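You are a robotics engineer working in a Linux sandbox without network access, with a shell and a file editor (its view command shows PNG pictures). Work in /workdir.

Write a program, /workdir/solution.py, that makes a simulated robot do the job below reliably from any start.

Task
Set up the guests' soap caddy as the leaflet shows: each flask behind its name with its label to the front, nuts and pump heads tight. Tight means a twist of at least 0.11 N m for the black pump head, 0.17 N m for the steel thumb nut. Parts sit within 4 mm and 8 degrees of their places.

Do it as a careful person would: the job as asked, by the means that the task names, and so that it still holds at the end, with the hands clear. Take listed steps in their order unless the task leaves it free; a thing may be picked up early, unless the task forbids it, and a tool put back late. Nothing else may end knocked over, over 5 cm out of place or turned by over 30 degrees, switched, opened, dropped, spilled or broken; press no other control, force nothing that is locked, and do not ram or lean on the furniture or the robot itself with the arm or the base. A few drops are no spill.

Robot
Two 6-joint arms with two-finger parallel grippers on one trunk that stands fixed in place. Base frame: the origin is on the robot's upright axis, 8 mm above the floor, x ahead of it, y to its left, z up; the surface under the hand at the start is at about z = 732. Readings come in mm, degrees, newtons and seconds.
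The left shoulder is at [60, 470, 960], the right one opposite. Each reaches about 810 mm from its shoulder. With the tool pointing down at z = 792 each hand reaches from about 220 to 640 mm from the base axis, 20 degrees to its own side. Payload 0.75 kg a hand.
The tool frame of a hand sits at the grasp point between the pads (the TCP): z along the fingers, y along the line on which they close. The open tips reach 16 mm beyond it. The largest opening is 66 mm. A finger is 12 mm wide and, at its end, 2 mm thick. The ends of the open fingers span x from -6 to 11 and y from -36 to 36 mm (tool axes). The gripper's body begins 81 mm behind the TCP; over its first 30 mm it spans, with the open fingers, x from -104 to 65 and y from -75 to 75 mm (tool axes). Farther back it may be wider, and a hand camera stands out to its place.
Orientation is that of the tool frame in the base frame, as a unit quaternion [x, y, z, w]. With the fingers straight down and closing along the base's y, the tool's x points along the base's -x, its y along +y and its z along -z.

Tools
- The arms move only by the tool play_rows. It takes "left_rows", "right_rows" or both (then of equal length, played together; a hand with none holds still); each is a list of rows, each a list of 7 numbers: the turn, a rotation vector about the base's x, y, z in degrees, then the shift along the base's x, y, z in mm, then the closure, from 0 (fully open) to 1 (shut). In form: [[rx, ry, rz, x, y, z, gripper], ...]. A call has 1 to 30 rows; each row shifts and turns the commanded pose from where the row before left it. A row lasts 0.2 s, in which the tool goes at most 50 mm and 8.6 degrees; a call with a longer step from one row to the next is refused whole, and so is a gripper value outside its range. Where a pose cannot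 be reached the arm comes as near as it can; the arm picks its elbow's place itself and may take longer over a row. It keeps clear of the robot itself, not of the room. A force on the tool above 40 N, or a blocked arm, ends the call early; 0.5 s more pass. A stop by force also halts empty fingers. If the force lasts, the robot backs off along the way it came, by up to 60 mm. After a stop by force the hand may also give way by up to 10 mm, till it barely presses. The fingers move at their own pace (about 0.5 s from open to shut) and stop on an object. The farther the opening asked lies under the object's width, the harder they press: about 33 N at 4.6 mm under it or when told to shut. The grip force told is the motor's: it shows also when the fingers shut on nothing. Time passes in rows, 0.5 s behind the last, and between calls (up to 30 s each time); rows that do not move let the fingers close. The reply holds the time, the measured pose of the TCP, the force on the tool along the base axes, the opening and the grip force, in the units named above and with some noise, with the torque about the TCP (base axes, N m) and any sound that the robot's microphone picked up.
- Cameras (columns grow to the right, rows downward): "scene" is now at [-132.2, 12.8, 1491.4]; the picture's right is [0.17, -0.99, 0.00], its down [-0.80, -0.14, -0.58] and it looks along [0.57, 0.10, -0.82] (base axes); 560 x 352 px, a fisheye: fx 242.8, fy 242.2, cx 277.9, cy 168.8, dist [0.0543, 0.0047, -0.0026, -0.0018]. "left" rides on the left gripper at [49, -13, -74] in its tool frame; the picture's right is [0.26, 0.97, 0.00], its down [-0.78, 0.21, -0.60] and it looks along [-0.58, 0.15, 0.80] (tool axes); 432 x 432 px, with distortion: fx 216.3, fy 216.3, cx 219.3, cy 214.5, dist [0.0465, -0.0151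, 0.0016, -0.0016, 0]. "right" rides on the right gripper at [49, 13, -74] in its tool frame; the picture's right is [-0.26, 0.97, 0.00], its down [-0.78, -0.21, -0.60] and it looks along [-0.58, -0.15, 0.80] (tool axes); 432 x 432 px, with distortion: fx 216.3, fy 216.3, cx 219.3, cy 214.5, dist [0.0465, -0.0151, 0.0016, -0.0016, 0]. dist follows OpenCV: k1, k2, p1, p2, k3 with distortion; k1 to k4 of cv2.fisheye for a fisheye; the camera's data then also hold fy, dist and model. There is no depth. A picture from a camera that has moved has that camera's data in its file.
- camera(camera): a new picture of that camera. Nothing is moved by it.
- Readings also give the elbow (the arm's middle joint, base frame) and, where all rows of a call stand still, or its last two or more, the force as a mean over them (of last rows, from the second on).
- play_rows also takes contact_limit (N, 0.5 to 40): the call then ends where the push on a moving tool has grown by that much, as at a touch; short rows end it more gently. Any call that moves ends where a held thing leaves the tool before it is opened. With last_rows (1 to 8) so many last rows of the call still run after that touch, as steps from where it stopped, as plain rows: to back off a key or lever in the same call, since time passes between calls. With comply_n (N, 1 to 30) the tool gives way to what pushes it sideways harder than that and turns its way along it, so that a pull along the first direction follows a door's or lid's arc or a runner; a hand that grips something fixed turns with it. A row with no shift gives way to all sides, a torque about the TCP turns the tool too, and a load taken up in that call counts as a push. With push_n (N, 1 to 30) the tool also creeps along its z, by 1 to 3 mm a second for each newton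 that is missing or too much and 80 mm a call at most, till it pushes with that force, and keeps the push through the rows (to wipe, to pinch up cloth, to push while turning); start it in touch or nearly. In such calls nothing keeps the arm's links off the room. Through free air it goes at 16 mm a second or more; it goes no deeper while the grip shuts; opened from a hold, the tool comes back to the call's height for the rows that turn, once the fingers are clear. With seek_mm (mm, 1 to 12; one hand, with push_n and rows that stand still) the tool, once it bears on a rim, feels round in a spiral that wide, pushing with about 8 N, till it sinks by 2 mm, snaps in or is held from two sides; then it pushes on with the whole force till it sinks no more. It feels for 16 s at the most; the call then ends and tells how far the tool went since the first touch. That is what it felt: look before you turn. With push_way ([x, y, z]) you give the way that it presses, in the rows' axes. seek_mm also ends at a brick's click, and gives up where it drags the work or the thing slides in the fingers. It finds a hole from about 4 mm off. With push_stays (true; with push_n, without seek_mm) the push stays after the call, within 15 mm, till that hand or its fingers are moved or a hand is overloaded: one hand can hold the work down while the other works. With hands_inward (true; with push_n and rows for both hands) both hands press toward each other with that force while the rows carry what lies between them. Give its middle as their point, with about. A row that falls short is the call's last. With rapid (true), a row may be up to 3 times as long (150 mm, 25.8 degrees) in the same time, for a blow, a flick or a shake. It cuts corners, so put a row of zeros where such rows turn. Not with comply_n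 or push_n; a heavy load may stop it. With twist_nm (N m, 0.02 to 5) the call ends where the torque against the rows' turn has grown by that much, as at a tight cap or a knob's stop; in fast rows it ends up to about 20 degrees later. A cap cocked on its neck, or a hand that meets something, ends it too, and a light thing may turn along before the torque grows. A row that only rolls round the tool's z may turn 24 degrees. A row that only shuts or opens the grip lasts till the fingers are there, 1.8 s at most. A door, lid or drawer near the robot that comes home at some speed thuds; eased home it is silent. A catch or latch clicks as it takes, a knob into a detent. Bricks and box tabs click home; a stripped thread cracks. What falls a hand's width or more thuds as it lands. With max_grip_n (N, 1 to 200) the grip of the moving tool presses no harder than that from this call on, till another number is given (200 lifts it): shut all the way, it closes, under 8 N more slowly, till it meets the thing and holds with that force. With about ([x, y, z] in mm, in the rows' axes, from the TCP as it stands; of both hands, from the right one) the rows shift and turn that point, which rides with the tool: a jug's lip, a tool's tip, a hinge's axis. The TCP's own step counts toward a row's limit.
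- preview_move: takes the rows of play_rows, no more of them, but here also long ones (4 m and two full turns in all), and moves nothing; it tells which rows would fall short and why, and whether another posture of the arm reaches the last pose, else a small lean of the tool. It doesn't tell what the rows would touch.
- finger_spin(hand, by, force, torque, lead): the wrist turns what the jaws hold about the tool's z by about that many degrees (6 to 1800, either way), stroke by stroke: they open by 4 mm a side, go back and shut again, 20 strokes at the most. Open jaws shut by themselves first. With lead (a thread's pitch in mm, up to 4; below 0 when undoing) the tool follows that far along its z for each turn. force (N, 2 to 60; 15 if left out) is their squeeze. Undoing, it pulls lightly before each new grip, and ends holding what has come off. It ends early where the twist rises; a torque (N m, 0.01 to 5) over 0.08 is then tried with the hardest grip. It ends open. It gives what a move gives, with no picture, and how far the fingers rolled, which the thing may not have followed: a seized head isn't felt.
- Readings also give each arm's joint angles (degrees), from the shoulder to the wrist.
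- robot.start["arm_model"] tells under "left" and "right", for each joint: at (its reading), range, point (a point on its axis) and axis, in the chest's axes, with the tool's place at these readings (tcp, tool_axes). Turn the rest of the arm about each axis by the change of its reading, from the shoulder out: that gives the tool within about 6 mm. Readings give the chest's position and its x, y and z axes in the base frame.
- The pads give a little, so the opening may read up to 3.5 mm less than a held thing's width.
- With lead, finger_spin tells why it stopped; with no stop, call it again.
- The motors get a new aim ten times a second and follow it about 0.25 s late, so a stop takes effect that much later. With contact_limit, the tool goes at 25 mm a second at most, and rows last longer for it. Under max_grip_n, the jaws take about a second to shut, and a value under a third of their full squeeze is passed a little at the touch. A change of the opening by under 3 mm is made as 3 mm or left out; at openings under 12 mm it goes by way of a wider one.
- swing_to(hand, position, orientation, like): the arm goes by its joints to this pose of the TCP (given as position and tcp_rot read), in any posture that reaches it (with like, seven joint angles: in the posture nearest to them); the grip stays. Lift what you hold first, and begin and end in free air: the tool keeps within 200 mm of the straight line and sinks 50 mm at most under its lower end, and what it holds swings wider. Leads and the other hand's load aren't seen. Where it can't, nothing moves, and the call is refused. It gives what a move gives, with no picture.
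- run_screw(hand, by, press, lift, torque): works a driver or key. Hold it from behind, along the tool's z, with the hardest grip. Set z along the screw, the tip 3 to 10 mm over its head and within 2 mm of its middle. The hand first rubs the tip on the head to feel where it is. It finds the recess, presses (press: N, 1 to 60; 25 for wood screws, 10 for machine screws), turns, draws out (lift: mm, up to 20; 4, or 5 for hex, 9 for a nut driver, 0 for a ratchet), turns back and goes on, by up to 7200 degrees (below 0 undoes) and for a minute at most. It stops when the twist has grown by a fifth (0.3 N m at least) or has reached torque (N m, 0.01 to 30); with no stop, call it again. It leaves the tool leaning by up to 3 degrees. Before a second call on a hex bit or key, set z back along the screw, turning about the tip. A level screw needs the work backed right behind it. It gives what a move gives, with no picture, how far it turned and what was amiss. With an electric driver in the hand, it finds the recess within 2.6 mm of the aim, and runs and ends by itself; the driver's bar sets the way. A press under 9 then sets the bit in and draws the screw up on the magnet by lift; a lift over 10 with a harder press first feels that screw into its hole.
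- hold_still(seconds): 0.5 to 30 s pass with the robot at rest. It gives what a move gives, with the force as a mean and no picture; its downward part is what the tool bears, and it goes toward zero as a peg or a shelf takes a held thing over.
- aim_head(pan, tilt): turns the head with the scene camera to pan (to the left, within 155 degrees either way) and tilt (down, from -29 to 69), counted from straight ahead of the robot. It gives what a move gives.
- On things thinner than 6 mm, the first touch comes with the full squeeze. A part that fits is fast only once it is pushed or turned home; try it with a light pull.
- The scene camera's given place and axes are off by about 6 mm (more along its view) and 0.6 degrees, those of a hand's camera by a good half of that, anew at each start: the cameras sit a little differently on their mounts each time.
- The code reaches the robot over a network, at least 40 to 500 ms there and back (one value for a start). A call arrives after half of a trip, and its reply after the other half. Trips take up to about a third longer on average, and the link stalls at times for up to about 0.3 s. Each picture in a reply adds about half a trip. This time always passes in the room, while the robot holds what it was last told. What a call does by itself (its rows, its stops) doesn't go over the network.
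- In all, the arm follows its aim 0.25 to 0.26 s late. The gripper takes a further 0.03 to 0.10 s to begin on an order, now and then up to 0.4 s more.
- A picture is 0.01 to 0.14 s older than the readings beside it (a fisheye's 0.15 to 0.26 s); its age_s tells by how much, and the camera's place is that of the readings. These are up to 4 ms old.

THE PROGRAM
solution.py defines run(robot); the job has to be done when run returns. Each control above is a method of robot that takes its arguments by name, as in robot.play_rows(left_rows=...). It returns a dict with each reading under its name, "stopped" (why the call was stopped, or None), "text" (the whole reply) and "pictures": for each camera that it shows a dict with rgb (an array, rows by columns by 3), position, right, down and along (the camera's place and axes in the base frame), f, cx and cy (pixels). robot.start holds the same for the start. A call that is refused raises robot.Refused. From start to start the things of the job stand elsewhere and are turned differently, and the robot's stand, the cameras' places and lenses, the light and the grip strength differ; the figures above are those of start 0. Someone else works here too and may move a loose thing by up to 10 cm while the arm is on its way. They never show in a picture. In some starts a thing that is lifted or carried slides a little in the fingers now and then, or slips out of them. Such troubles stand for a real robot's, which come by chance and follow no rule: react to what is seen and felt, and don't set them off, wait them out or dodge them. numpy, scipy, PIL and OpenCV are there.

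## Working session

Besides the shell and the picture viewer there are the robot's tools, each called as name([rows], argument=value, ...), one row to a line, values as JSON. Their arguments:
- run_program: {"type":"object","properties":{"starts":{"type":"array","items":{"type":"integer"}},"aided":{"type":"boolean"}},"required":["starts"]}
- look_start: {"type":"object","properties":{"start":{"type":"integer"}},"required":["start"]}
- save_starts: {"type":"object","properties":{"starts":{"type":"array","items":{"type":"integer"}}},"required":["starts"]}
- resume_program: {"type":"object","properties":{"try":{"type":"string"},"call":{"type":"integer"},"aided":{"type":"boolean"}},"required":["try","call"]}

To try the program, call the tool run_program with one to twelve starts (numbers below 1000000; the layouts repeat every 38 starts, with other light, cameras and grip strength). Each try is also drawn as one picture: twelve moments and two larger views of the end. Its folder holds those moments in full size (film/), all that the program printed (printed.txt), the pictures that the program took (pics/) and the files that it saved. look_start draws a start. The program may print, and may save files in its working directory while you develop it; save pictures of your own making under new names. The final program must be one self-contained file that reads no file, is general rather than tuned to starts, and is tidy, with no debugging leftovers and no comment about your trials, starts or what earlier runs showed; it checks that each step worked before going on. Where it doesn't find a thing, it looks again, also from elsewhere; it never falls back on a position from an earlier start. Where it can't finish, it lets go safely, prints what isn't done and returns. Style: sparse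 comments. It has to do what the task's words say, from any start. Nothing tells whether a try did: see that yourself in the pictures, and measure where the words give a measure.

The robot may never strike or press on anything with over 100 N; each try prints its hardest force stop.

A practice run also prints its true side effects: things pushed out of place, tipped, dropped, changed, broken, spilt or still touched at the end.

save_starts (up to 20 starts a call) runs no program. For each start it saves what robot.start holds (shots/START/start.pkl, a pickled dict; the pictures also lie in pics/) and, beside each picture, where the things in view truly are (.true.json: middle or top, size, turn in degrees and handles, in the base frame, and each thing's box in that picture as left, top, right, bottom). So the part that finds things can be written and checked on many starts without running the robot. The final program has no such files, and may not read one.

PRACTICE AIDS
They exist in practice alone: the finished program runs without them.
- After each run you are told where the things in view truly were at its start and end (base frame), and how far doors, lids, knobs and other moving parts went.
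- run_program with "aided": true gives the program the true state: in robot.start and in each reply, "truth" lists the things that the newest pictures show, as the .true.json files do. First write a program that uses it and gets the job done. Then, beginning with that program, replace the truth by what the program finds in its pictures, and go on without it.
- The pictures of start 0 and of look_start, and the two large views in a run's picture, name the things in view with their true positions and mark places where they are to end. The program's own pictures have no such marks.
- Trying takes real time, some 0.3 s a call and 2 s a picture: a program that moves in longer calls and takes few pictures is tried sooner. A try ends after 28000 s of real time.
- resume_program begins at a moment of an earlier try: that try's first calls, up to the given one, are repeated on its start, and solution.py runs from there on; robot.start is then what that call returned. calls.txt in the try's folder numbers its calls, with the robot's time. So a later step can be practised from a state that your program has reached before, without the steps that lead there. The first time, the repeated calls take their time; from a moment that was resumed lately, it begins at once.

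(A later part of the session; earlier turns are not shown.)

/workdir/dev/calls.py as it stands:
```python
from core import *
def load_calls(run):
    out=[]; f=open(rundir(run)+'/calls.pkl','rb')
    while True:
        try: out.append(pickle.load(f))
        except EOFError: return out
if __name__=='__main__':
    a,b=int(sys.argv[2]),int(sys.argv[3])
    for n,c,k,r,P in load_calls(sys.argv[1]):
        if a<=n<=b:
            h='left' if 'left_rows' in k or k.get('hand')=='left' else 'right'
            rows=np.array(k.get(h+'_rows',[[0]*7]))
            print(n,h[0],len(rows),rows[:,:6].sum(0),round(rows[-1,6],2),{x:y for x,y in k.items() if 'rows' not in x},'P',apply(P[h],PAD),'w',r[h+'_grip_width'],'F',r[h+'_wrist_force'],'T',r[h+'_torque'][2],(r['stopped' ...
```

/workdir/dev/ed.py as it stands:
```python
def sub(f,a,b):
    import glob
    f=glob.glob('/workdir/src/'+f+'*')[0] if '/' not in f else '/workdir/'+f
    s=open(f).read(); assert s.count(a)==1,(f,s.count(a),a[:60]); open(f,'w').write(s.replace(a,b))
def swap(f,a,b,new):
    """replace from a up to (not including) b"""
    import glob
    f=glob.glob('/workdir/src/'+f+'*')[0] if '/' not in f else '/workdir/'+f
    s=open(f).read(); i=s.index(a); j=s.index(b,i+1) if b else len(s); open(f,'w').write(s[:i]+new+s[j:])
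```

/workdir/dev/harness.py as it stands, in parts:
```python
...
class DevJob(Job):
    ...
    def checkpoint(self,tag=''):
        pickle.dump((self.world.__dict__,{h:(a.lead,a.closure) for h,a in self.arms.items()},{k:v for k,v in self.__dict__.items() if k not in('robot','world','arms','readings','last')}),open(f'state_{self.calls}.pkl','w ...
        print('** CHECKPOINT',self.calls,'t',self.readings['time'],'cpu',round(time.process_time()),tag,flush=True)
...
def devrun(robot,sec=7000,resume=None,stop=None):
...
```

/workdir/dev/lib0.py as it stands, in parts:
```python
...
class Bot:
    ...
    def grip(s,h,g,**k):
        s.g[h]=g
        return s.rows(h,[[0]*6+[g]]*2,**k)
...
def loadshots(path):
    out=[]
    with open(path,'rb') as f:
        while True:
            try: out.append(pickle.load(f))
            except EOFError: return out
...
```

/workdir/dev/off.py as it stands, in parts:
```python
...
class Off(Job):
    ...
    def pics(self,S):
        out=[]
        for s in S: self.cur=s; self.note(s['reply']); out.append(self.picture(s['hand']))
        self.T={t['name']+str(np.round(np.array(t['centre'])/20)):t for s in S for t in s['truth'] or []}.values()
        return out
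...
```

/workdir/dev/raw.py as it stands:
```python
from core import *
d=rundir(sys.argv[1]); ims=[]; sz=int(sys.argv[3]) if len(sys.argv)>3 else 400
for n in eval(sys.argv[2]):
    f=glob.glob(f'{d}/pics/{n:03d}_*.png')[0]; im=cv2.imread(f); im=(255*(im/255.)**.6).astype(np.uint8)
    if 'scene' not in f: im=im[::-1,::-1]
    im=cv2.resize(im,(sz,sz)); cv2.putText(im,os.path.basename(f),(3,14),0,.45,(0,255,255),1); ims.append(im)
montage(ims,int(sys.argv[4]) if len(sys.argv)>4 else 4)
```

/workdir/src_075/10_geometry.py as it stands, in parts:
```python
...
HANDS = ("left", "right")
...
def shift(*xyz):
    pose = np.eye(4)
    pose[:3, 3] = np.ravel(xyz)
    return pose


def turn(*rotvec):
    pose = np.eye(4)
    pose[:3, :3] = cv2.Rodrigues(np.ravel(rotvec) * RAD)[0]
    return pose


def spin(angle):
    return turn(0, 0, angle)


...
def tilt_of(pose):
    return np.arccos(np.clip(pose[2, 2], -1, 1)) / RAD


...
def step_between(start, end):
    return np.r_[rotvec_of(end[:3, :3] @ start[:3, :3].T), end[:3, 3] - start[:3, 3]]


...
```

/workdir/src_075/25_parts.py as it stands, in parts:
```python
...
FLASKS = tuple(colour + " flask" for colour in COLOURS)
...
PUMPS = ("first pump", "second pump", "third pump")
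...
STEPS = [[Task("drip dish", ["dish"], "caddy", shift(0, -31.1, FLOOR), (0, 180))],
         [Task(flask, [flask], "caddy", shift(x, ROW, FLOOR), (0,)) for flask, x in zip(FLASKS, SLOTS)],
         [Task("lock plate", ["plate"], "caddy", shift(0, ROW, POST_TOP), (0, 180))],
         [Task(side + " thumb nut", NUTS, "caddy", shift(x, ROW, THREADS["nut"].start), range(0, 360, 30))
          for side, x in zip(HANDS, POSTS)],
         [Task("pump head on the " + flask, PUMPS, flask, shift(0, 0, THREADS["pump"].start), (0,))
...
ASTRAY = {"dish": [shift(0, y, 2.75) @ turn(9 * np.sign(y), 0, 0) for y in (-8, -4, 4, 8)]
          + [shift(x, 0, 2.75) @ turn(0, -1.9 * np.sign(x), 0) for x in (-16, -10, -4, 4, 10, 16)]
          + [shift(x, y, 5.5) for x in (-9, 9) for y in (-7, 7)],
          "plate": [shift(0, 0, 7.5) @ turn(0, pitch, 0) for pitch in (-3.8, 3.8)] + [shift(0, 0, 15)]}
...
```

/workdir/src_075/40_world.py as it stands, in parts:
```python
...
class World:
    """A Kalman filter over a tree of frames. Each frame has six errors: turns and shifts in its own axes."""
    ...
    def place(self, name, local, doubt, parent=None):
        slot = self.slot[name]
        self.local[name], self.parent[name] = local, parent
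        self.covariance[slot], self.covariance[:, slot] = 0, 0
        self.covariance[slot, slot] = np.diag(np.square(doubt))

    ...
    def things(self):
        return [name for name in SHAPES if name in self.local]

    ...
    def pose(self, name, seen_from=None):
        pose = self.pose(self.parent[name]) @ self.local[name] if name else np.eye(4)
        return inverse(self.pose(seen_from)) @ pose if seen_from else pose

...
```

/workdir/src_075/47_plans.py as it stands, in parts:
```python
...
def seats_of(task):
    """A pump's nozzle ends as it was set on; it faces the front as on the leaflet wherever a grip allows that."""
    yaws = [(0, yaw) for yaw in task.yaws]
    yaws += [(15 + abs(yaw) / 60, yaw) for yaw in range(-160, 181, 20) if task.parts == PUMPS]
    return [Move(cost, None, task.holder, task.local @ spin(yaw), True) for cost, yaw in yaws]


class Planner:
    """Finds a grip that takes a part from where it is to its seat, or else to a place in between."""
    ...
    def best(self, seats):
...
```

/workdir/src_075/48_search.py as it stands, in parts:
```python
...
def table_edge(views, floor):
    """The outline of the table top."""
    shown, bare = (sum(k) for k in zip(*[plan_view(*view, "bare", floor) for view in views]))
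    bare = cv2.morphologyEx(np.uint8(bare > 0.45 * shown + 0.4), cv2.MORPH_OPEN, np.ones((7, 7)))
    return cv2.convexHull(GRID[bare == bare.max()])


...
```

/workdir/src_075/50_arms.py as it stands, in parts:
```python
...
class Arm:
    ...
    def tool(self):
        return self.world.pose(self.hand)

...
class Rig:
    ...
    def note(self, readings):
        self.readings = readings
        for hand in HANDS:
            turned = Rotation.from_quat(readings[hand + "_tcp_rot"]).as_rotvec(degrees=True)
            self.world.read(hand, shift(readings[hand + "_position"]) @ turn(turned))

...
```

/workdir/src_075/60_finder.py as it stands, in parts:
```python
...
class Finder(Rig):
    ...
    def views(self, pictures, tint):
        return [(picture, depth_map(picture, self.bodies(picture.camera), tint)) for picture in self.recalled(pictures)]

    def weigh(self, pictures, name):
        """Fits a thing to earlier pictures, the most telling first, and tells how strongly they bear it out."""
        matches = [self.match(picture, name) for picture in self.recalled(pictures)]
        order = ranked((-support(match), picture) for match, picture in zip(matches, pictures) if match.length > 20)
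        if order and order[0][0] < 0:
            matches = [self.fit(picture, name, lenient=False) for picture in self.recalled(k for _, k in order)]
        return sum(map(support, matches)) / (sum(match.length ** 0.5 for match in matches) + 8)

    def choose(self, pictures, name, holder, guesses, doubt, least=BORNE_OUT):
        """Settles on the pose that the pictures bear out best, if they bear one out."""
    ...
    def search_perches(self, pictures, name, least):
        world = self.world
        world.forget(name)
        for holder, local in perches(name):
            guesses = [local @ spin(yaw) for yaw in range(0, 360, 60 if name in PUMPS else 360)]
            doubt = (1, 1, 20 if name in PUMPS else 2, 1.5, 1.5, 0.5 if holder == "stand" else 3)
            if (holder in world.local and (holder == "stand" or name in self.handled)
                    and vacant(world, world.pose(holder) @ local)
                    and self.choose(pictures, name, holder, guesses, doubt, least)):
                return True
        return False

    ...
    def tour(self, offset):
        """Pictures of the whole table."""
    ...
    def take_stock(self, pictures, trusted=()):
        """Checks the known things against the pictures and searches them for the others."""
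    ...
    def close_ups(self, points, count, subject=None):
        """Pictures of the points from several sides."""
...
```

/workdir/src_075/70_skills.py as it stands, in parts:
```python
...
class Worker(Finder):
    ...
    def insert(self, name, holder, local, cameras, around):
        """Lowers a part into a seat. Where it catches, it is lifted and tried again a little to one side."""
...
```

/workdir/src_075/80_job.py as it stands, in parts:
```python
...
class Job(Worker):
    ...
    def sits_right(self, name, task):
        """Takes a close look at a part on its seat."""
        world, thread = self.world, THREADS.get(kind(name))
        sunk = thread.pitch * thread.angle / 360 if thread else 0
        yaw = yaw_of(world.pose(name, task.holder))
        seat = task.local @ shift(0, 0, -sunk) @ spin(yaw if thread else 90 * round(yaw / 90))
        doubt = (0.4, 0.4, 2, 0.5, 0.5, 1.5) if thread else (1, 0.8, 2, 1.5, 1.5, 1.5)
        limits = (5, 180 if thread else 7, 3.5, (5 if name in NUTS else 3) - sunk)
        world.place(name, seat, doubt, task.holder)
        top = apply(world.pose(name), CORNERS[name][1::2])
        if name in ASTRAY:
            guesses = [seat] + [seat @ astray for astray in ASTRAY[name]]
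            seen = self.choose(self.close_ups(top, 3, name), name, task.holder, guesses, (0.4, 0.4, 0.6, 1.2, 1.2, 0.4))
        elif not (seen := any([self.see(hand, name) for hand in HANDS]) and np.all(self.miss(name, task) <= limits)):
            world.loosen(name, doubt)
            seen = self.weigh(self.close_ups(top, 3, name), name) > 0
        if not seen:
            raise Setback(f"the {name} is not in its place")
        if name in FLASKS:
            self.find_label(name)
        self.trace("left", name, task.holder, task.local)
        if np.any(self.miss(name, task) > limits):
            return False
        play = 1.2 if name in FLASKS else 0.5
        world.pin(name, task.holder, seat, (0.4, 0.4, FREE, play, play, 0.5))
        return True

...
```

```bash
cd /workdir; cp solution.py /workdir/dev/solution_075.py; ls runs/076_start1026/pics | grep png | sort -n | awk -F_ '$1>500' | tr '\n' ' ' | sed 's/.png//g; s/_left/l/g; s/_right/r/g; s/_scene/S/g'; echo; sed -n 90,106p src/25_parts.py; cat dev/harness.py
```

```text
502r 504r 507r 511l 513l 515l 525S 528l 530l 532l 534l 536l 539r 541r 543r 545r 548r 551l 554l 556l 561l 567l 568r 572l 573r 578l 579r 592l 593r 594l 598l 599r 604l 607l 610l 614l 616l 619l 631l 634l 636l 638l 644l 648l 649r 650l 654l 655r 656l 658l 659r 660l 673l 674r 675l 680l 681r 685r 687r 689r 696r 701r 702l 704r 705l 707r 708l 722r 723l 727l 728r 732r 734r 736r 740r 749S 752l 754l 756l 758l 760l 763r 765r 767r 769r 771r 774l 777l 782r 786S 789l 791l 793l 795l 797l 800r 802r 804r 806r 808r 811l 814l 819r 823S 826l 828l 830l 832l 834l 837r 839r 841r 843r 845r 848l 851l 856r 860S 863l 865l 867l 869l 871l 874r 876r 878r 880r 882r 885l 888l 892r 897S 900l 902l 904l 906l 908l 911r 913r 915r 917r 919r 922l 925l 929r 
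    **dict.fromkeys(NUTS, nut_solids()),
    **dict.fromkeys(PUMPS, pump_solids()),
}
LYING = {"pump": [shift(0, 0, 18) @ turn(0, 99, 0) @ spin(roll) for roll in (20, 160)],
         "flask": [shift(0, 0, 22.5) @ turn(0, 90, 0) @ spin(roll) for roll in range(0, 360, 90)],
         "nut": [shift(-10, 0, 11.5) @ turn(0, 90, 0) @ spin(roll) for roll in range(0, 360, 90)]}
# A fallen nut stands upright or upside down, lies on its rim, or leans on its rim and its collar.
TUMBLED_NUT = [np.eye(4), shift(0, 0, NUT_TOP) @ turn(180, 0, 0)] + [
    spin(yaw) @ pose for pose in (LYING["nut"][0], shift(-7, 0, 5) @ turn(0, 45, 0)) for yaw in range(0, 360, 45)]
# How a part lies over its seat when a side or an end has stayed on the rim or on a stud.
ASTRAY = {"dish": [shift(0, y, 2.75) @ turn(9 * np.sign(y), 0, 0) for y in (-8, -4, 4, 8)]
          + [shift(x, 0, 2.75) @ turn(0, -1.9 * np.sign(x), 0) for x in (-16, -10, -4, 4, 10, 16)]
          + [shift(x, y, 5.5) for x in (-9, 9) for y in (-7, 7)],
          "plate": [shift(0, 0, 7.5) @ turn(0, pitch, 0) for pitch in (-3.8, 3.8)] + [shift(0, 0, 15)]}
# How a flat part lies over the table when it has fallen with one side on something.
PROPPED = [shift(0, 0, 0.35 * abs(roll)) @ turn(roll, 0, 0) for roll in (-24, -12, 12, 24)]
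FINGERS = {side: [Solid(s.points * [1, side, 1], drawn=s.drawn) for s in finger_solids()] for side in (-1, 1)}
from core import *
import core, traceback, re
START=int((re.findall(r'start(\d+)',os.getcwd()) or [0])[0])
class DevJob(Job):
    n=0; calls=0; truth=None
    drops=(); fuse=None
    def put(self,name,hand,holder,local):
        k=next((k for k in self.drops if k in name),None)
        if k and name not in getattr(self,'dropped',()):
            self.drops=list(self.drops); self.drops.remove(k); self.dropped=[*getattr(self,'dropped',()),name]
            self.fuse=int(np.random.default_rng(self.calls+START).integers(3,20))
        try: super().put(name,hand,holder,local)
        finally: self.fuse=None
    def call(self,control,**k):
        if self.fuse is not None and control=='play_rows':
            h=next(h for h in HANDS if h+'_rows' in k); rows=k[h+'_rows']
            if not self.load(h): self.fuse=None
            elif len(rows)>self.fuse or len(rows)<30:
                rows=[list(r) for r in rows[:self.fuse+2]]; self.fuse=None
                for r in rows[-2:]: r[6]=1-(self.arms[h].opening+10)/66
                self.call(control,**{h+'_rows':rows}); print('!! DROP',self.load(h),'from',round(self.world.pose(self.load(h),'table')[2,3]))
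                self.call(control,**{h+'_rows':[[0.]*6+[1.]]*4}); return 'injected drop'
            else: self.fuse-=len(rows)
        self.calls+=1
        super().call(control,**k); r=self.readings
        if r.get('truth'): self.truth=r['truth']
        pickle.dump((self.calls,control,k,{a:b for a,b in r.items() if a not in('pictures','text')},{h:self.world.pose(h) for h in HANDS}),open('calls.pkl','ab'))
        if r['stopped'] and 'torque grew' not in r['stopped'] or extra(r): print('!! [%d]'%self.calls,control,r['stopped'],extra(r))
        return r['stopped']
    def snap(self,camera):
        self.calls+=1; r=self.robot.camera(camera=camera); self.last=r['pictures'][camera]
        if r.get('truth'): self.truth=r['truth']
        return Picture(camera,self.last,self.readings)
    def save(self,pic,marks=(),tag=''):
        w=self.world; d=dict(self.last)
        pickle.dump(dict(n=self.n,tag=f'[{self.calls}] {pic.camera} {tag}',hand=pic.camera,pic=d,pose=pic.pose,free=np.packbits(pic.free>.5),truth=self.truth,poses={k:w.pose(k) for k in w.local},
            reply={k:v for k,v in pic.readings.items() if k not in('pictures','truth','text')},marks=list(marks)),open('shots.pkl','ab'))
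        self.n+=1
    looking=False
    def picture(self,camera):
        p=super().picture(camera)
        if not self.looking: print(f'#{self.n} [{self.calls}] {camera} plain'); self.save(p)
        return p
    def err(self,k):
        c=[tpose(t) for t in self.truth or [] if KIND.get(t['name'],'?') in k]
        return f' e{min((step_between(p,self.world.pose(k)) for p in c),key=lambda e:norm(e[3:]))[2:]}' if c else ''
    def look(self,camera,names):
        self.looking=True
        try: pic,M=super().look(camera,names)
        finally: self.looking=False
        out=[f'{k[:6]} {m.score:.2f}/{m.length:.0f}/{m.surprise:.1f}'+(self.err(k) if k in('caddy',names[-1]) else '') for k,m in M.items() if m.length or k==names[-1]]
        print(f'#{self.n} [{self.calls}] {camera}',' | '.join(out))
        self.save(pic,[(m.outline.pixels,m.agreement) for m in M.values() if m.length],names[-1] if names else '')
        return pic,M
    def trace(self,tag,name,holder,local):
        w=self.world; h=w.parent[name]; r=self.readings
        print(f'  [{self.calls}] {tag} {name}',step_between(local,w.pose(name,holder)),*([r[h+'_wrist_force'],r[h+'_grip_width']] if h in HANDS else []))
    def checkpoint(self,tag=''):
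        pickle.dump((self.world.__dict__,{h:(a.lead,a.closure) for h,a in self.arms.items()},{k:v for k,v in self.__dict__.items() if k not in('robot','world','arms','readings','last')}),open(f'state_{self.calls}.pkl','wb'))
        print('** CHECKPOINT',self.calls,'t',self.readings['time'],'cpu',round(time.process_time()),tag,flush=True)
    def restore(self,run,call):
        W,A,D=pickle.load(open(rundir(run)+f'/state_{call}.pkl','rb')); self.world.__dict__.update(W); self.__dict__.update(D); self.n=0
        for h,(l,c) in A.items(): self.arms[h].lead,self.arms[h].closure=l,c
    def planned(self,name,m):
        g=m.grip; print(f'== [{self.calls}] {name} {g.hand} lean {g.lean} w{g.handling.width} to {m.holder} cost {m.cost:.1f}',m.local[:3,3],round(yaw_of(m.local)),m.final,flush=True)
    def stroked(self,name,task,h,angle,firmly,turned,stopped,twist):
        r=self.readings; w=self.world; T=self.truth or []; C=[t['yaw'] for t in T if ('bottle caddy' if name in NUTS else task.holder.split()[0]) in t['name']]
        y=[int(wrap(c-t["yaw"])) for t in T for c in C if kind(name) in t["name"] and norm(t["centre"]-w.pose(name)[:3,3])<35]
        print(f'  [{self.calls}] stroke {name} {h[0]}{self.grips[h].lean} w{r[h+"_grip_width"]} {"FIRM"*bool(firmly)} {turned:.0f}/{angle:.0f} sum {self.turned[task.title]:.0f} {"STOP"*bool(stopped)} Tz {twist:.2f} g{r[h+"_grip_force"]:.0f} y{y} F',np.round(r[h+'_wrist_force']),'pad',apply(inverse(w.pose(name))@w.pose(h),PAD))
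        if DevJob.stop=='pull' and self.turned[task.title]>130: raise StopIteration
    def tried(self,name,score):
        if name=='step': return print('   step',score[2:])
        self.scores=getattr(self,'scores',[])+[round(float(score),2)]
    def choose(self,pictures,name,holder,*a):
        self.scores=[]; r=super().choose(pictures,name,holder,*a)
        print('   choose',name,holder,self.scores,r,*([self.world.pose(name)[:3,3],self.err(name)] if r else [])); return r
    stop=None
    def finished(self,task):
        self.checkpoint('done '+task.title)
        if DevJob.stop and DevJob.stop!='pull' and len(self.done)>=DevJob.stop: raise StopIteration
    def recover(self):
        self.checkpoint('recover'); super().recover(); self.unsure=False; self.checkpoint('recovered')
def verdict(T):
    C=[tpose(t) for t in T if 'bottle caddy' in t['name']]; out=[]
    want={'dish':[(0,-31.1,17)],'teal':[(-62,ROW,81)],'pink':[(0,ROW,81)],'orange':[(62,ROW,81)],'lock':[(0,ROW,134)],'nut':[(x,ROW,145) for x in POSTS],'pump':[(x,ROW-7,113) for x in SLOTS]}
    for t in T if C else []:
        for k,W in want.items():
            if k in t['name']:
                e=min((apply(inverse(C[0]),t['centre'])-w for w in W),key=norm); y=wrap(t['yaw']-yaw_of(C[0]),180 if k in('dish','lock') else 1 if k=='nut' else 360)
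                out.append(k[:2]+('' if norm(e)<3 and abs(e[2])<1.6 and abs(y)<5 else f'{e}/{y:.0f}'))
    return ' '.join(out)
def devrun(robot,sec=7000,resume=None,stop=None):
    out=sys.stdout; sys.stdout=open('log.txt','w',buffering=1)
    watchdog(sec); job=DevJob(robot)
    if resume: job.restore(*resume)
    else: job.begin(); job.drops=eval(open('/workdir/dev/drops.txt').read()).get(START,())
    DevJob.stop=stop
    try: job.work()
    except StopIteration: pass
    except BaseException as e: print('!! CRASH',traceback.format_exc()); job.checkpoint('crash')
    job.finish(); job.checkpoint('end'); job.snap('scene'); sys.stdout=out
    L=open('log.txt').read().split('\n'); n=0
    O=[]
    for l in L:
        if l.startswith('** '): n=l.split()[2]
        if l.startswith(('Setback','!!')+(() if stop else ('Not done','The caddy'))):
            t=f'{n} '+l.replace('Setback at the ','').replace('play_rows ','').replace('pump head on the ','P ')[:90]
            if not O or re.sub(r'\d','',t)[:50]!=re.sub(r'\d','',O[-1])[:50]: O.append(t)
    print(*O[:7],*O[7:][-1:],sep='\n')
    print('pecks',sum('lowered' in l for l in L),'moves',sum(l.startswith('==') for l in L),'cpu',round(time.process_time()),verdict([t for t in job.truth or [] if not stop or 'bottle caddy' in t['name'] or any(KIND.get(t['name'],'?') in k for k in job.done.values())]))
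```

```bash
cd /workdir/dev && python3 raw.py 076_start1026 "[736,740,754,756,765,767,774,777,782,922,925,929]" 400 4
```

```text
(no output)
```

View /workdir/pics/m.png

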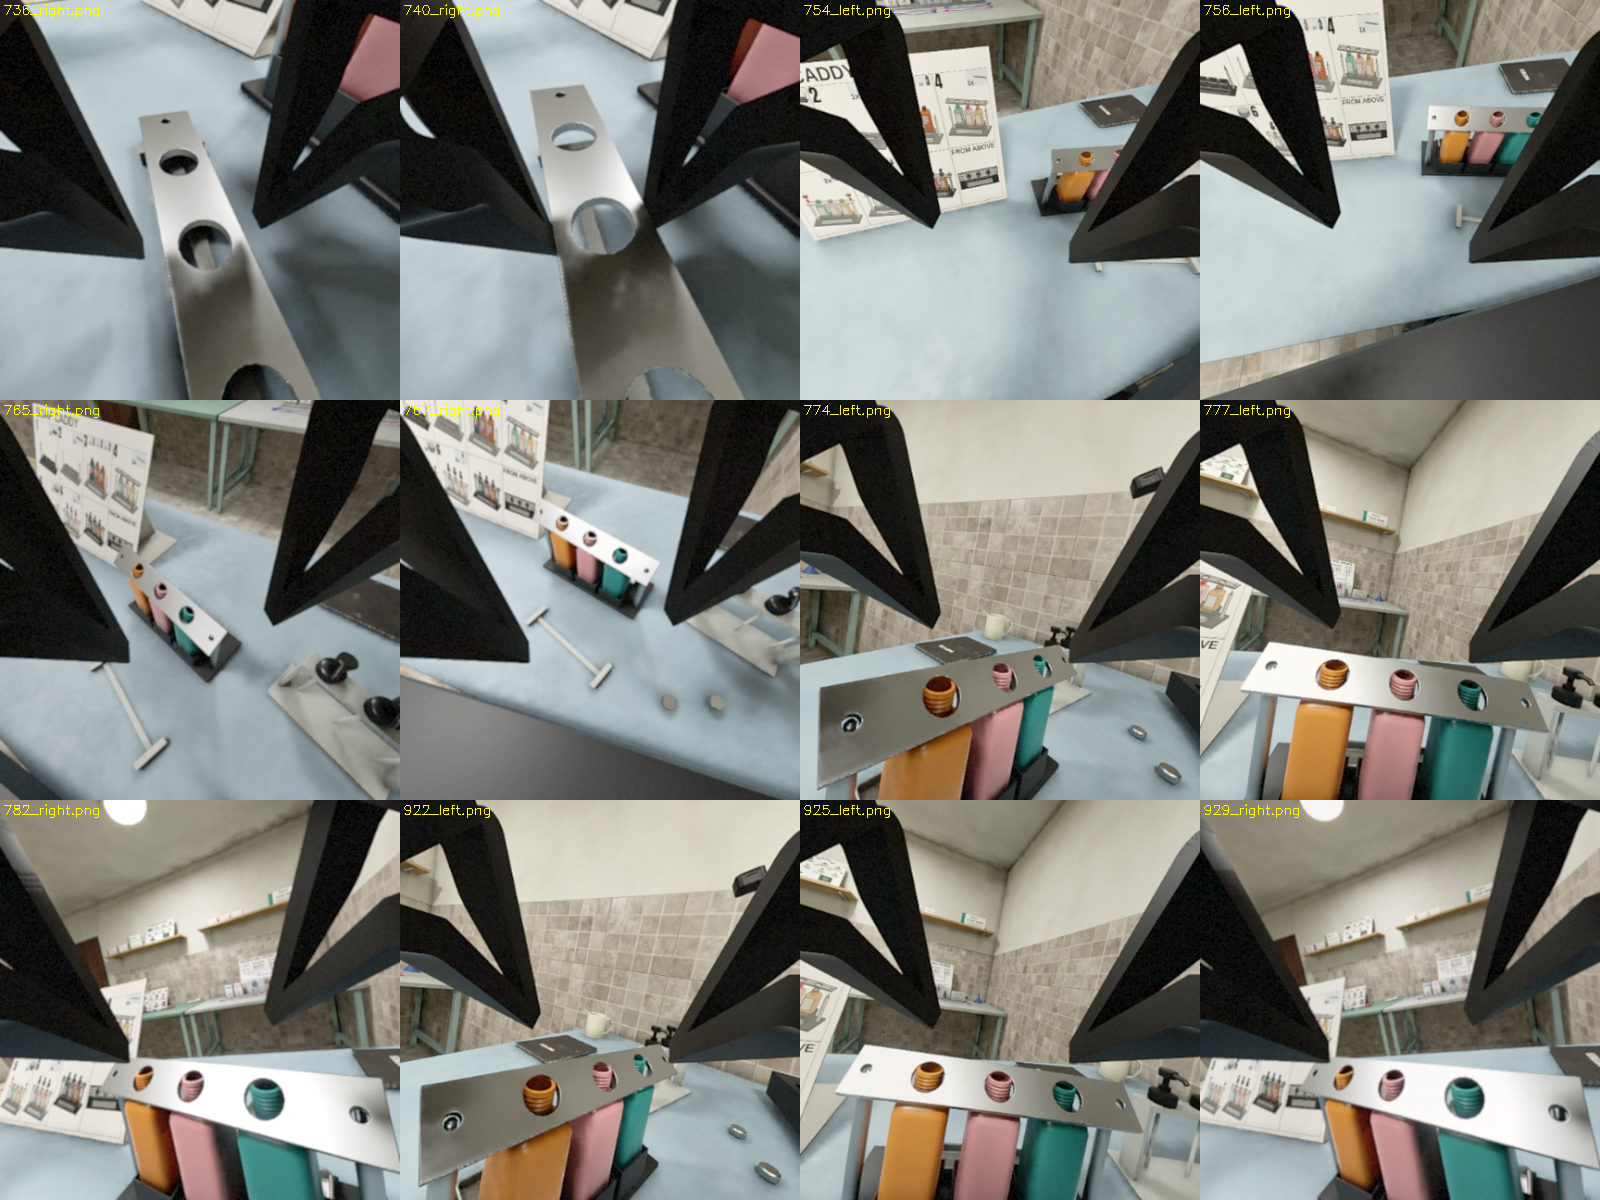

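```bash
cd /workdir/dev && python3 - <<'E'
from ed import *
sub('25', '''for pitch in (-3.8, 3.8)] + [shift(0, 0, 15)]}''', '''for pitch in (-3.8, 3.8)] + [shift(0, 0, 15)]
          + [shift(0, -0.17 * roll, 11.5) @ turn(roll, 0, 0) for roll in (-35, -25, -15, 15, 25, 35)]}''')
sub('25', 'has stayed on the rim or on a stud.', 'has stayed on the rim, a stud or the necks.')
sub('80', '''            guesses = [seat] + [seat @ astray for astray in ASTRAY[name]]
            seen = self.choose(self.close_ups(top, 3, name), name, task.holder, guesses, (0.4, 0.4, 0.6, 1.2, 1.2, 0.4))
''', '''            guesses, pictures = [seat] + [seat @ astray for astray in ASTRAY[name]], self.close_ups(top, 3, name)
            seen = any(self.choose(pictures, name, task.holder, guesses, doubt)
                       for doubt in ((0.4, 0.4, 0.6, 1.2, 1.2, 0.4), (5, 2, 3, 6, 5, 3)))
''')
sub('60', '''            doubt = (1, 1, 20 if name in PUMPS else 2''', '''            guesses += [local @ astray for astray in ASTRAY["plate"] if name == "plate"]
            doubt = (1, 1, 20 if name in PUMPS else 2''')
E
cd /workdir; n=$(ls runs/076_start1026/pics | grep png | sort -n | grep -v '^000' | grep -n 749_scene | cut -d: -f1); echo $n; grep camera runs/076_start1026/calls.txt | sed -n "$((n-2)),$((n+1))p"; grep -c camera runs/076_start1026/calls.txt; ls runs/076_start1026/pics | grep png | grep -vc '^000'; sed -n 695,712p runs/076_start1026/calls.txt
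```

```text
192
686 995.5 s camera
690 1000.6 s camera
698 1021.5 s camera
701 1026.8 s camera
261
261
695 1014.1 s play_rows
696 1016.1 s play_rows
697 1021.5 s play_rows
698 1021.5 s camera
699 1022.8 s play_rows
700 1026.7 s play_rows
701 1026.8 s camera
702 1029.7 s play_rows
703 1029.7 s camera
704 1031.5 s play_rows
705 1031.6 s camera
706 1035.0 s play_rows
707 1035.1 s camera
708 1038.5 s play_rows
709 1038.6 s camera
710 1040.0 s play_rows
711 1044.0 s play_rows
712 1044.1 s camera
```

```bash
cd /workdir && cat > solution.py <<'E'
import sys; sys.path.insert(0,'/workdir/dev')
from harness import *
def begin(self):
    Job.begin(self); w=self.world; P=self.tour(0)
    w.table_edge=table_edge(self.views(P,'bare'),w.pose('table')[2,3]); self.handled={'dish',*FLASKS,'plate'}; self.take_stock(P)
    w.table_edge=table_edge(self.views(P,'bare'),w.pose('table')[2,3])
    w.place('rest',shift(305,-84,0)@spin(-116),(0,0,1,2,2,0),'table')
    self.done={'drip dish':'dish',**{k:k for k in FLASKS}}; self.unsure=False; self.checkpoint('found')
DevJob.begin=begin
def run(robot): devrun(robot,900,None,5)
E
```

```text
(no output)
```

resume_program(try="076_start1026", call=697, aided=true)

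```text
start 1026: the program ran to its end; ended at 1445 s after 160 calls; force stops 0; side effects: none; picture: runs/077_start1026/film.png
truly, at the start (base frame, mm): black bottle caddy middle [485.0, -100.0, 822.0], turned 71.0 degrees; steel drip dish middle [321.0, 293.0, 756.0], turned 140.0 degrees; teal shampoo flask middle [435.0, 211.0, 820.0], turned 75.0 degrees; pink conditioner flask middle [462.0, 297.0, 820.0], turned 15.0 degrees; orange shower gel flask middle [436.0, 84.0, 820.0], turned -94.0 degrees; silver lock plate middle [305.0, -84.0, 766.0], turned -116.0 degrees; black pump head middle [443.0, -347.0, 838.0], turned -114.0 degrees; black pump head middle [418.0, -404.0, 838.0], turned -114.0 degrees; black pump head middle [393.0, -460.0, 838.0], turned -114.0 degrees; grey drying stand middle [424.0, -407.0, 806.0], turned -114.0 degrees; grey plate rest middle [305.0, -84.0, 756.0], turned -116.0 degrees; soap caddy leaflet middle [685.0, 272.0, 881.0], turned -100.0 degrees
truly, at the end (base frame, mm): black bottle caddy middle [485.0, -100.0, 822.0], turned 71.0 degrees; steel drip dish middle [515.0, -112.0, 766.0], turned 71.0 degrees; teal shampoo flask middle [441.0, -150.0, 830.0], turned 71.0 degrees; pink conditioner flask middle [460.0, -92.0, 830.0], turned 71.0 degrees; orange shower gel flask middle [481.0, -33.0, 830.0], turned 72.0 degrees; silver lock plate middle [455.0, -90.0, 894.0], turned 69.0 degrees; steel thumb nut middle [253.0, -288.0, 757.0], turned -121.0 degrees; steel thumb nut middle [276.0, -368.0, 757.0], turned -95.0 degrees; black pump head middle [443.0, -347.0, 838.0], turned -114.0 degrees; black pump head middle [418.0, -404.0, 838.0], turned -114.0 degrees; black pump head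 middle [393.0, -460.0, 838.0], turned -114.0 degrees; grey drying stand middle [424.0, -407.0, 806.0], turned -114.0 degrees
30 lock plate: the plate or its place is not to be seen
130 lock plate: no grip takes the plate to its place
155 lock plate: the plate or its place is not to be seen
pecks 0 moves 0 cpu 310 di te pi or
```

```bash
cd /workdir; grep -v "plain" runs/077_start1026/log.txt | grep -v "pump\|nut" | cut -c1-260 | head -70
```

```text
   choose caddy table [-0.11, -0.11, 0.07, -0.22, -0.18, 0.08] False
   choose teal flask table [-0.04, -0.08, -0.01, -0.08] False
   choose teal flask table [-0.09, -0.1, -0.12, -0.18, -0.18] False
   choose pink flask table [-0.07, -0.1, -0.03, -0.09, -0.06] False
   choose pink flask table [-0.12, -0.11, -0.13, -0.17, -0.13] False
   choose orange flask table [-0.04, -0.06, -0.02, -0.04, -0.14] False
   choose orange flask table [-0.08, -0.1, -0.12, -0.12, -0.09] False
   choose plate table [-0.11, 0.07, -0.16, 0.02, -0.03, -0.12, -0.03, -0.16, 0.02, -0.15, 0.07] False
   choose dish table [0.02, 0.09, 0.04, -0.03, 0.05, 0.08, 0.06] False
   choose leaflet table [0.23, -0.11, -0.0, 0.22] True [683.  276.9 737.4] 
   choose stand table [-0.0, -0.27, -0.28, -0.01, -0.19] False
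** CHECKPOINT 30 t 1069.6 cpu 110 found
Setback at the lock plate: the plate or its place is not to be seen
** CHECKPOINT 30 t 1069.6 cpu 110 recover
   choose caddy table [-0.15, -0.07, -0.23, 0.08, -0.21, 0.08] False
   choose teal flask table [-0.09, -0.06] False
   choose teal flask table [-0.13, -0.04, -0.03, -0.12, -0.18] False
   choose pink flask table [-0.07, -0.04, -0.08, -0.03] False
   choose pink flask table [-0.14, -0.15, -0.12, -0.1, -0.18] False
   choose orange flask table [-0.05, -0.04] False
   choose orange flask table [-0.09, -0.01, 0.14, -0.05, 0.03, 0.13] True [397.4 648.9 765.8]  e[ 12.3 -83.6 681.9   6.8]
   choose plate table [0.05, 0.38, 0.03, 0.37, 0.22, 0.04, 0.21, 0.37, 0.37] True [591.7 211.6 740.4]  e[  11.7  136.7  301.6 -150.6]
   choose plate table [0.39, 0.36, 0.37, 0.34, 0.28, 0.37, 0.36] True [593.5 212.3 743.3]  e[  11.9  138.5  302.3 -147.7]
   choose dish table [0.05, 0.06, 0.03, 0.05, 0.05] False
   choose stand table [0.26, -0.08, 0.26] True [ 425.7 -399.6  741.1]  e[-179.3    1.7    7.4   -7.9]
** CHECKPOINT 55 t 1138.7 cpu 170 recovered
Setback at the lock plate: the plate or its place is not to be seen
** CHECKPOINT 55 t 1138.7 cpu 170 recover
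   choose caddy table [-0.23, -0.09, -0.08, -0.21, 0.07, 0.07] False
   choose teal flask table [-0.06, -0.11] False
   choose teal flask table [-0.19, -0.19, -0.03, -0.06, -0.16] False
   choose pink flask table [-0.12, -0.09] False
   choose pink flask table [-0.18, -0.17, -0.05, -0.12, -0.13] False
   choose dish table [-0.03, 0.02, -0.13, 0.01, -0.01, 0.01] False
** CHECKPOINT 80 t 1205.5 cpu 203 recovered
Setback at the lock plate: the plate or its place is not to be seen
** CHECKPOINT 80 t 1205.5 cpu 203 recover
   choose caddy table [-0.16, -0.24, -0.08, -0.21, -0.27] False
   choose teal flask table [-0.11, -0.09] False
   choose teal flask table [-0.14, -0.17, -0.14, -0.19, -0.04] False
   choose pink flask table [-0.04, -0.09] False
   choose pink flask table [-0.19, -0.17, -0.12, -0.07, -0.05] False
   choose dish table [0.02, 0.02, 0.09, 0.02, 0.08] False
** CHECKPOINT 105 t 1273.6 cpu 235 recovered
Setback at the lock plate: the plate or its place is not to be seen
** CHECKPOINT 105 t 1273.6 cpu 235 recover
   choose caddy table [-0.14, -0.1, -0.23, -0.22, 0.09, 0.09] True [483.4 -94.2 741. ]  e[ 0.8 -1.6  5.8 -8. ]
   choose teal flask caddy [-0.09] False
   choose teal flask table [-0.05, -0.08, -0.06] False
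   choose teal flask table [-0.11, -0.1, -0.06, -0.17, -0.13] False
   choose pink flask caddy [-0.0] False
   choose pink flask table [-0.09, -0.1] False
   choose pink flask table [-0.05, -0.07, -0.16, -0.06, -0.13] False
   choose dish caddy [-0.01] False
   choose dish table [0.03, 0.08, -0.0, 0.09, 0.07, -0.02] False
** CHECKPOINT 130 t 1343.7 cpu 271 recovered
Setback at the lock plate: no grip takes the plate to its place
** CHECKPOINT 130 t 1343.7 cpu 274 recover
   choose caddy table [-0.23, -0.09, -0.08, 0.07, -0.2, 0.07] False
   choose teal flask table [-0.1, -0.11] False
   choose teal flask table [-0.16, -0.19, -0.13, -0.02, -0.15] False
   choose pink flask table [-0.14, -0.12, -0.15] False
   choose pink flask table [-0.22, -0.17, -0.07, -0.06, -0.18] False
   choose dish table [-0.03, 0.02, -0.14, 0.02, -0.0, 0.02] False
** CHECKPOINT 155 t 1410.3 cpu 310 recovered
Setback at the lock plate: the plate or its place is not to be seen
** CHECKPOINT 159 t 1445.1 cpu 310 end
```

```bash
cd /workdir && cat > dev/seed.py <<'E'
from core import *
def seed(self,P):
    w=self.world; w.local['table']=shift(0,0,749)
    w.place('caddy',shift(485,-100,0)@spin(71),(0,0,1,3,3,0),'table')
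    for t in STEPS[0]+STEPS[1]: w.place(t.parts[0],t.local,(.3,.3,1,.7,.7,.5),'caddy')
    for k,p in (('rest',shift(305,-84,0)@spin(-116)),('stand',shift(424,-407,0)@spin(-114))): w.place(k,p,(0,0,1,3,3,0),'table')
    for _ in range(2): print([round(self.weigh(P,k),2) for k in ('caddy',*FLASKS,'stand')])
    w.table_edge=table_edge(self.views(P,'bare'),w.pose('table')[2,3]); self.handled={'dish',*FLASKS,'plate'}
    self.done={'drip dish':'dish',**{k:k for k in FLASKS}}; self.take_stock(P,['caddy','stand',*self.done.values()]); self.unsure=False
    print({k:(w.parent[k],w.pose(k)[:3,3],round(tilt_of(w.pose(k)))) for k in w.things()})
E
cat > solution.py <<'E'
import sys; sys.path.insert(0,'/workdir/dev')
from harness import *
from seed import seed
def begin(self):
    Job.begin(self); seed(self,self.tour(0)); self.checkpoint('found')
DevJob.begin=begin
def run(robot): devrun(robot,700,None,5)
E
cd dev; cat > t42.py <<'E'
from off import *
from seed import seed
j=Off('077_start1026',30); j.S=loadshots(j.dir+'/shots.pkl')[:11]; old=j.world
j.world=w=World(); j.arms={h:Arm(j,h) for h in HANDS if not j.note(j.S[0]['reply'])}
for h in HANDS: w.local[h+' camera']=old.local[h+' camera']
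P=j.pics(j.S); seed(j,P); print(j.txt)
if 'plate' in w.local:
    print(step_between(STEPS[2][0].local,w.pose('plate','caddy')))
    p=Planner(w,'plate'); print(len(p.first),[(round(float(c),1),g.hand,g.lean,g.handling.width,round(float(np.degrees(np.arcsin(g.tool[2,1]))))) for c,g in p.first[:12]])
    m=p.best(seats_of(STEPS[2][0])); print(m.cost,m.grip and (m.grip[:3],m.holder,m.final,np.degrees(np.arcsin(m.grip.tool[2,1]))))
    pickle.dump(w.__dict__,open('/tmp/w.pkl','wb'))
E
time timeout 280 python3 t42.py 2>&1 | cut -c1-900
```

```text
[np.float64(0.14), np.float64(-0.06), np.float64(-0.04), np.float64(0.03), np.float64(0.29)]
[np.float64(0.16), np.float64(-0.05), np.float64(-0.05), np.float64(0.03), np.float64(0.28)]
{'caddy': ('table', array([ 484.2, -101.1,  745.2]), 0), 'dish': ('caddy', array([ 513.7, -111. ,  755.2]), 0), 'plate': ('caddy', array([455.8, -90.4, 887.9]), 40), 'rest': ('table', array([305. , -84. , 745.2]), 0), 'stand': ('table', array([ 424.3, -405.8,  745.2]), 0), 'leaflet': ('table', array([683. , 272.1, 745.2]), 0), 'teal flask': ('caddy', array([ 440., -151.,  755.]), 1), 'pink flask': ('caddy', array([459.7, -92.2, 755.1]), 0), 'orange flask': ('caddy', array([479.8, -33.5, 755. ]), 0), 'first nut': ('table', array([ 274.8, -367.6,  745.2]), 0), 'second nut': ('table', array([ 252.6, -288.4,  745.2]), 0), 'first pump': ('stand', array([ 449.1, -349.6,  858.8]), 0), 'second pump': ('stand', array([ 424.3, -406.8,  858.7]), 0), 'third pump': ('stand', array([ 399.2, -463.3,  859.1]), 1)}
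['pl 34', 'le 24/-14', 'pu 30', 'pu 33', 'pu 33', 'nu 34/33', 'nu 33']
[-40.1   0.8  -2.2   1.2   5.1  11.7]
234 [(0.0, 'right', 0, 42, 0), (0.1, 'left', -10, 42, 0), (0.1, 'right', -10, 42, 0), (0.1, 'left', 10, 42, 0), (0.2, 'right', 10, 42, 0), (0.3, 'left', -20, 42, 0), (0.3, 'left', 20, 42, 0), (0.3, 'right', 20, 42, 0), (0.6, 'right', 30, 42, 0), (0.6, 'right', -30, 42, 0), (1.1, 'left', 0, 42, 0), (1.3, 'left', 45, 42, 0)]
0.03923780168406665 (('right', Handling(width=42, opening=53, tips=-3, lift=40, entry=21, inside=11.5), 0), 'caddy', True, np.float64(0.0))
real	0m28.500s
user	0m28.053s
sys	0m0.319s
```

```bash
cd /workdir/dev && python3 - <<'E'
from ed import *
sub('25', '''shift(0, -0.17 * roll, 11.5) @ turn(roll, 0, 0) for roll in (-35, -25, -15, 15, 25, 35)''', '''shift(0, -0.15 * roll, 11.5) @ turn(roll, 0, 0) for roll in (-40, -28, -15, 15, 28, 40)''')
E
```

```text
(no output)
```

resume_program(try="076_start1026", call=697)

```text
start 1026: the program ran to its end; ended at 1305 s after 139 calls; force stops 0; side effects: none; picture: runs/078_start1026/film.png
truly, at the start (base frame, mm): black bottle caddy middle [485.0, -100.0, 822.0], turned 71.0 degrees; steel drip dish middle [321.0, 293.0, 756.0], turned 140.0 degrees; teal shampoo flask middle [435.0, 211.0, 820.0], turned 75.0 degrees; pink conditioner flask middle [462.0, 297.0, 820.0], turned 15.0 degrees; orange shower gel flask middle [436.0, 84.0, 820.0], turned -94.0 degrees; silver lock plate middle [305.0, -84.0, 766.0], turned -116.0 degrees; black pump head middle [443.0, -347.0, 838.0], turned -114.0 degrees; black pump head middle [418.0, -404.0, 838.0], turned -114.0 degrees; black pump head middle [393.0, -460.0, 838.0], turned -114.0 degrees; grey drying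 stand middle [424.0, -407.0, 806.0], turned -114.0 degrees; grey plate rest middle [305.0, -84.0, 756.0], turned -116.0 degrees; soap caddy leaflet middle [685.0, 272.0, 881.0], turned -100.0 degrees
truly, at the end (base frame, mm): black bottle caddy middle [485.0, -100.0, 822.0], turned 71.0 degrees; steel drip dish middle [514.0, -109.0, 766.0], turned 71.0 degrees; teal shampoo flask middle [441.0, -150.0, 830.0], turned 71.0 degrees; pink conditioner flask middle [461.0, -92.0, 830.0], turned 72.0 degrees; orange shower gel flask middle [481.0, -33.0, 830.0], turned 71.0 degrees; silver lock plate middle [461.0, -92.0, 883.0], turned 71.0 degrees; steel thumb nut middle [253.0, -288.0, 757.0], turned -121.0 degrees; steel thumb nut middle [276.0, -368.0, 757.0], turned -95.0 degrees; black pump head middle [443.0, -347.0, 838.0], turned -114.0 degrees; black pump head middle [418.0, -404.0, 838.0], turned -114.0 degrees; black pump head middle [393.0, -461.0, 838.0], turned -114.0 degrees; grey drying stand middle [424.0, -407.0, 806.0], turned -114.0 degrees
30 !! [52] stopped in row 7 (right hand): the held thing left the tool; the commanded pose is
30 lock plate: stopped in row 7 (right hand): the held thing left the tool; the commanded pos
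pecks 1 moves 2 cpu 58
```

```bash
cd /workdir; grep -v "plain\|step" runs/078_start1026/log.txt | grep -v "choose.*\(pump\|nut\)" | cut -c1-220 | head -50; cd dev; python3 calls.py 078_start1026 46 54 | cut -c1-200
```

```text
[np.float64(0.15), np.float64(-0.07), np.float64(-0.01), np.float64(0.04), np.float64(0.28)]
[np.float64(0.15), np.float64(-0.07), np.float64(-0.02), np.float64(0.04), np.float64(0.28)]
   choose plate caddy [0.15, 0.13, 0.13, 0.16, 0.33, 0.33, 0.27, 0.04, -0.1, 0.05, 0.33, 0.35] True [456.8 -91.  884. ] 
   choose leaflet table [0.24, -0.18, 0.24] True [683.5 271.5 744.5] 
{'caddy': ('table', array([ 484.4, -101.7,  743.9]), 0), 'dish': ('caddy', array([ 513.9, -111.6,  753.9]), 0), 'plate': ('caddy', array([456.6, -90.2, 885.8]), 37), 'rest': ('table', array([305. , -84. , 743.9]), 0), 's
** CHECKPOINT 30 t 1069.7 cpu 30 found
#11 [33] left whole 0.31/1432/1.9 | caddy 0.39/225/1.5 | stand 0.58/128/1.8
#12 [36] left whole 0.35/1610/2.4 | caddy 0.48/312/3.3 | stand 0.70/136/1.6
#13 [40] right whole 0.29/1642/3.0 | caddy 0.41/297/2.9 | stand 0.00/0/0.0
   choose plate caddy [-0.17, -0.22, -0.21, -0.09, 0.3, 0.12, -0.09, -0.23, -0.21, 0.01, 0.3] True [455.9 -89.7 888.2] 
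  [40] left plate [-39.7   0.5  -2.1   1.8   5.6  11.5]
== [40] plate right lean 0 w42 to caddy cost 0.0 [  0.   25.2 131. ] 180 True
#14 [43] right whole 0.58/1600/1.3 | caddy 0.39/360/1.8 | plate 0.77/865/1.3
#15 [45] right whole 0.63/1606/1.2 | caddy 0.42/347/1.3 | plate 0.77/888/0.8
#16 [47] right whole 0.57/1722/0.8 | caddy 0.38/366/0.6 | plate 0.72/962/0.9
#17 [51] right whole 0.42/645/1.7 | caddy 0.43/382/1.0 | plate 0.71/958/0.9
!! [52] play_rows stopped in row 7 (right hand): the held thing left the tool; the commanded pose is now the measured one []
Setback at the lock plate: stopped in row 7 (right hand): the held thing left the tool; the commanded pose is now the measured one
** CHECKPOINT 52 t 1138.1 cpu 34 recover
   choose plate caddy [-0.07, -0.1, -0.07, -0.13, -0.08, -0.07, -0.05, -0.16, -0.13, -0.11] False
   choose plate table [0.16, 0.13, 0.16, 0.12] True [ 518.6 -221.6  744.8] 
   choose plate table [0.3, 0.16, 0.29, 0.3, 0.31, 0.31, 0.3] True [ 515.8 -220.6  752.1] 
** CHECKPOINT 80 t 1186.1 cpu 50 recovered
== [80] plate right lean 10 w42 to caddy cost 5.0 [  0.   25.2 131. ] 0 True
#29 [83] right whole 0.31/555/3.0 | caddy 0.28/314/2.3 | plate 0.82/797/1.6
#30 [86] right whole 0.36/540/2.7 | caddy 0.32/333/2.6 | plate 0.82/786/1.1
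#31 [88] right whole 0.38/339/1.9 | caddy 0.36/230/2.8 | plate 0.81/881/1.5
#32 [93] right whole 0.48/460/1.6 | caddy 0.40/290/3.6 | plate 0.79/891/0.6
#33 [97] right whole 0.61/226/3.8 | caddy 0.63/60/0.8 | teal f 0.82/14/2.2 | pink f 0.62/99/0.7 | orange 0.77/33/1.8 | plate 0.73/1028/0.7
#34 [98] left whole 0.61/1062/1.2 | caddy 0.55/405/1.2 | stand 0.74/184/1.2 | teal f 0.68/183/3.5 | pink f 0.73/201/2.4 | orange 0.70/207/1.7 | plate 0.80/560/2.0
#35 [101] right whole 0.56/200/2.0 | caddy 0.66/55/1.1 | pink f 0.49/114/0.2 | orange 0.78/26/1.1 | plate 0.71/1027/0.4
#36 [102] left whole 0.65/926/0.8 | caddy 0.57/403/1.2 | stand 0.74/183/0.4 | teal f 0.68/148/2.1 | pink f 0.74/162/1.2 | orange 0.72/168/1.0 | plate 0.78/610/0.6
#37 [104] right whole 0.51/240/1.2 | caddy 0.39/75/0.6 | pink f 0.47/129/1.2 | orange 0.72/57/0.3 | plate 0.70/1044/0.2
#38 [105] left whole 0.66/862/0.7 | caddy 0.58/401/1.1 | stand 0.75/178/0.6 | teal f 0.69/129/1.6 | pink f 0.75/144/0.6 | orange 0.76/150/0.9 | plate 0.79/608/0.4
  [112] lowered plate [ 0.6  0.9 -0.   0.2  0.3 10.3] [-6.3, -4.8, -2.1] 41.4
#39 [126] left whole 0.68/1480/1.0 | caddy 0.52/222/1.9 | stand 0.72/126/2.3
#40 [129] left whole 0.69/1690/1.4 | caddy 0.63/336/1.9 | stand 0.74/162/2.0
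#41 [133] right whole 0.60/1618/2.9 | caddy 0.53/256/1.9 | stand 0.00/0/0.0
   choose plate caddy [0.32, -0.12, 0.18, -0.19, 0.06, -0.03, 0.03, -0.16, -0.06, 0.05, 0.32] True [460.4 -91.1 875.5] 
  [133] left plate [ 0.1 -0.1 -0.2  1.   0.4 -0.4]
** CHECKPOINT 133 t 1293.8 cpu 58 done lock plate
Not done: left thumb nut, right thumb nut, pump head on the teal flask, pump head on the pink flask, pump head on the orange flask
** CHECKPOINT 138 t 1305.0 cpu 58 end
46 r 4 [ -0.4   0.   -0.4  15.9  -8.2 -22.1] 0.2 {} P [440.7 -85.3 907.5] w 52.5 F [-2.9, -4.4, 0.3] T -0.08 
48 r 3 [  0.3   0.    0.2  11.6  -4.2 -15.4] 0.2 {} P [453.2 -88.9 893.4] w 52.5 F [-1.7, -2.6, 2.1] T -0.11 
49 r 3 [0. 0. 0. 0. 0. 0.] 1.0 {} P [453.6 -88.4 893.2] w 41.4 F [-1.9, -0.9, 2.6] T -0.02 
50 r 9 [ 2.5 -1.4  0.1  0.3  1.2 67.5] 1.0 {} P [453.3 -88.2 931.4] w 41.4 F [-0.6, -0.6, -6.4] T 0.08 
52 r 30 [  60.1   15.7 -166.     9.5  -12.9  -27.9] 1.0 {} P [445.2 -85.8 947.4] w 0.0 F [3.1, 3.9, 1.9] T -0.08 stopped in row 7 (right hand): the held thing left
53 l 3 [ 0.1  0.1 -0.   1.7 -0.5 -0.7] 0.0 {} P [ 264.7  406.7 1089.3] w 66.0 F [-1.8, 1.5, -1.5] T 0.0 
54 r 3 [ 0.7 -0.5  0.   0.3  0.4  7.1] 1.0 {} P [445.2 -85.5 947. ] w 0.0 F [3.2, 4.2, 0.3] T 0.04 
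```

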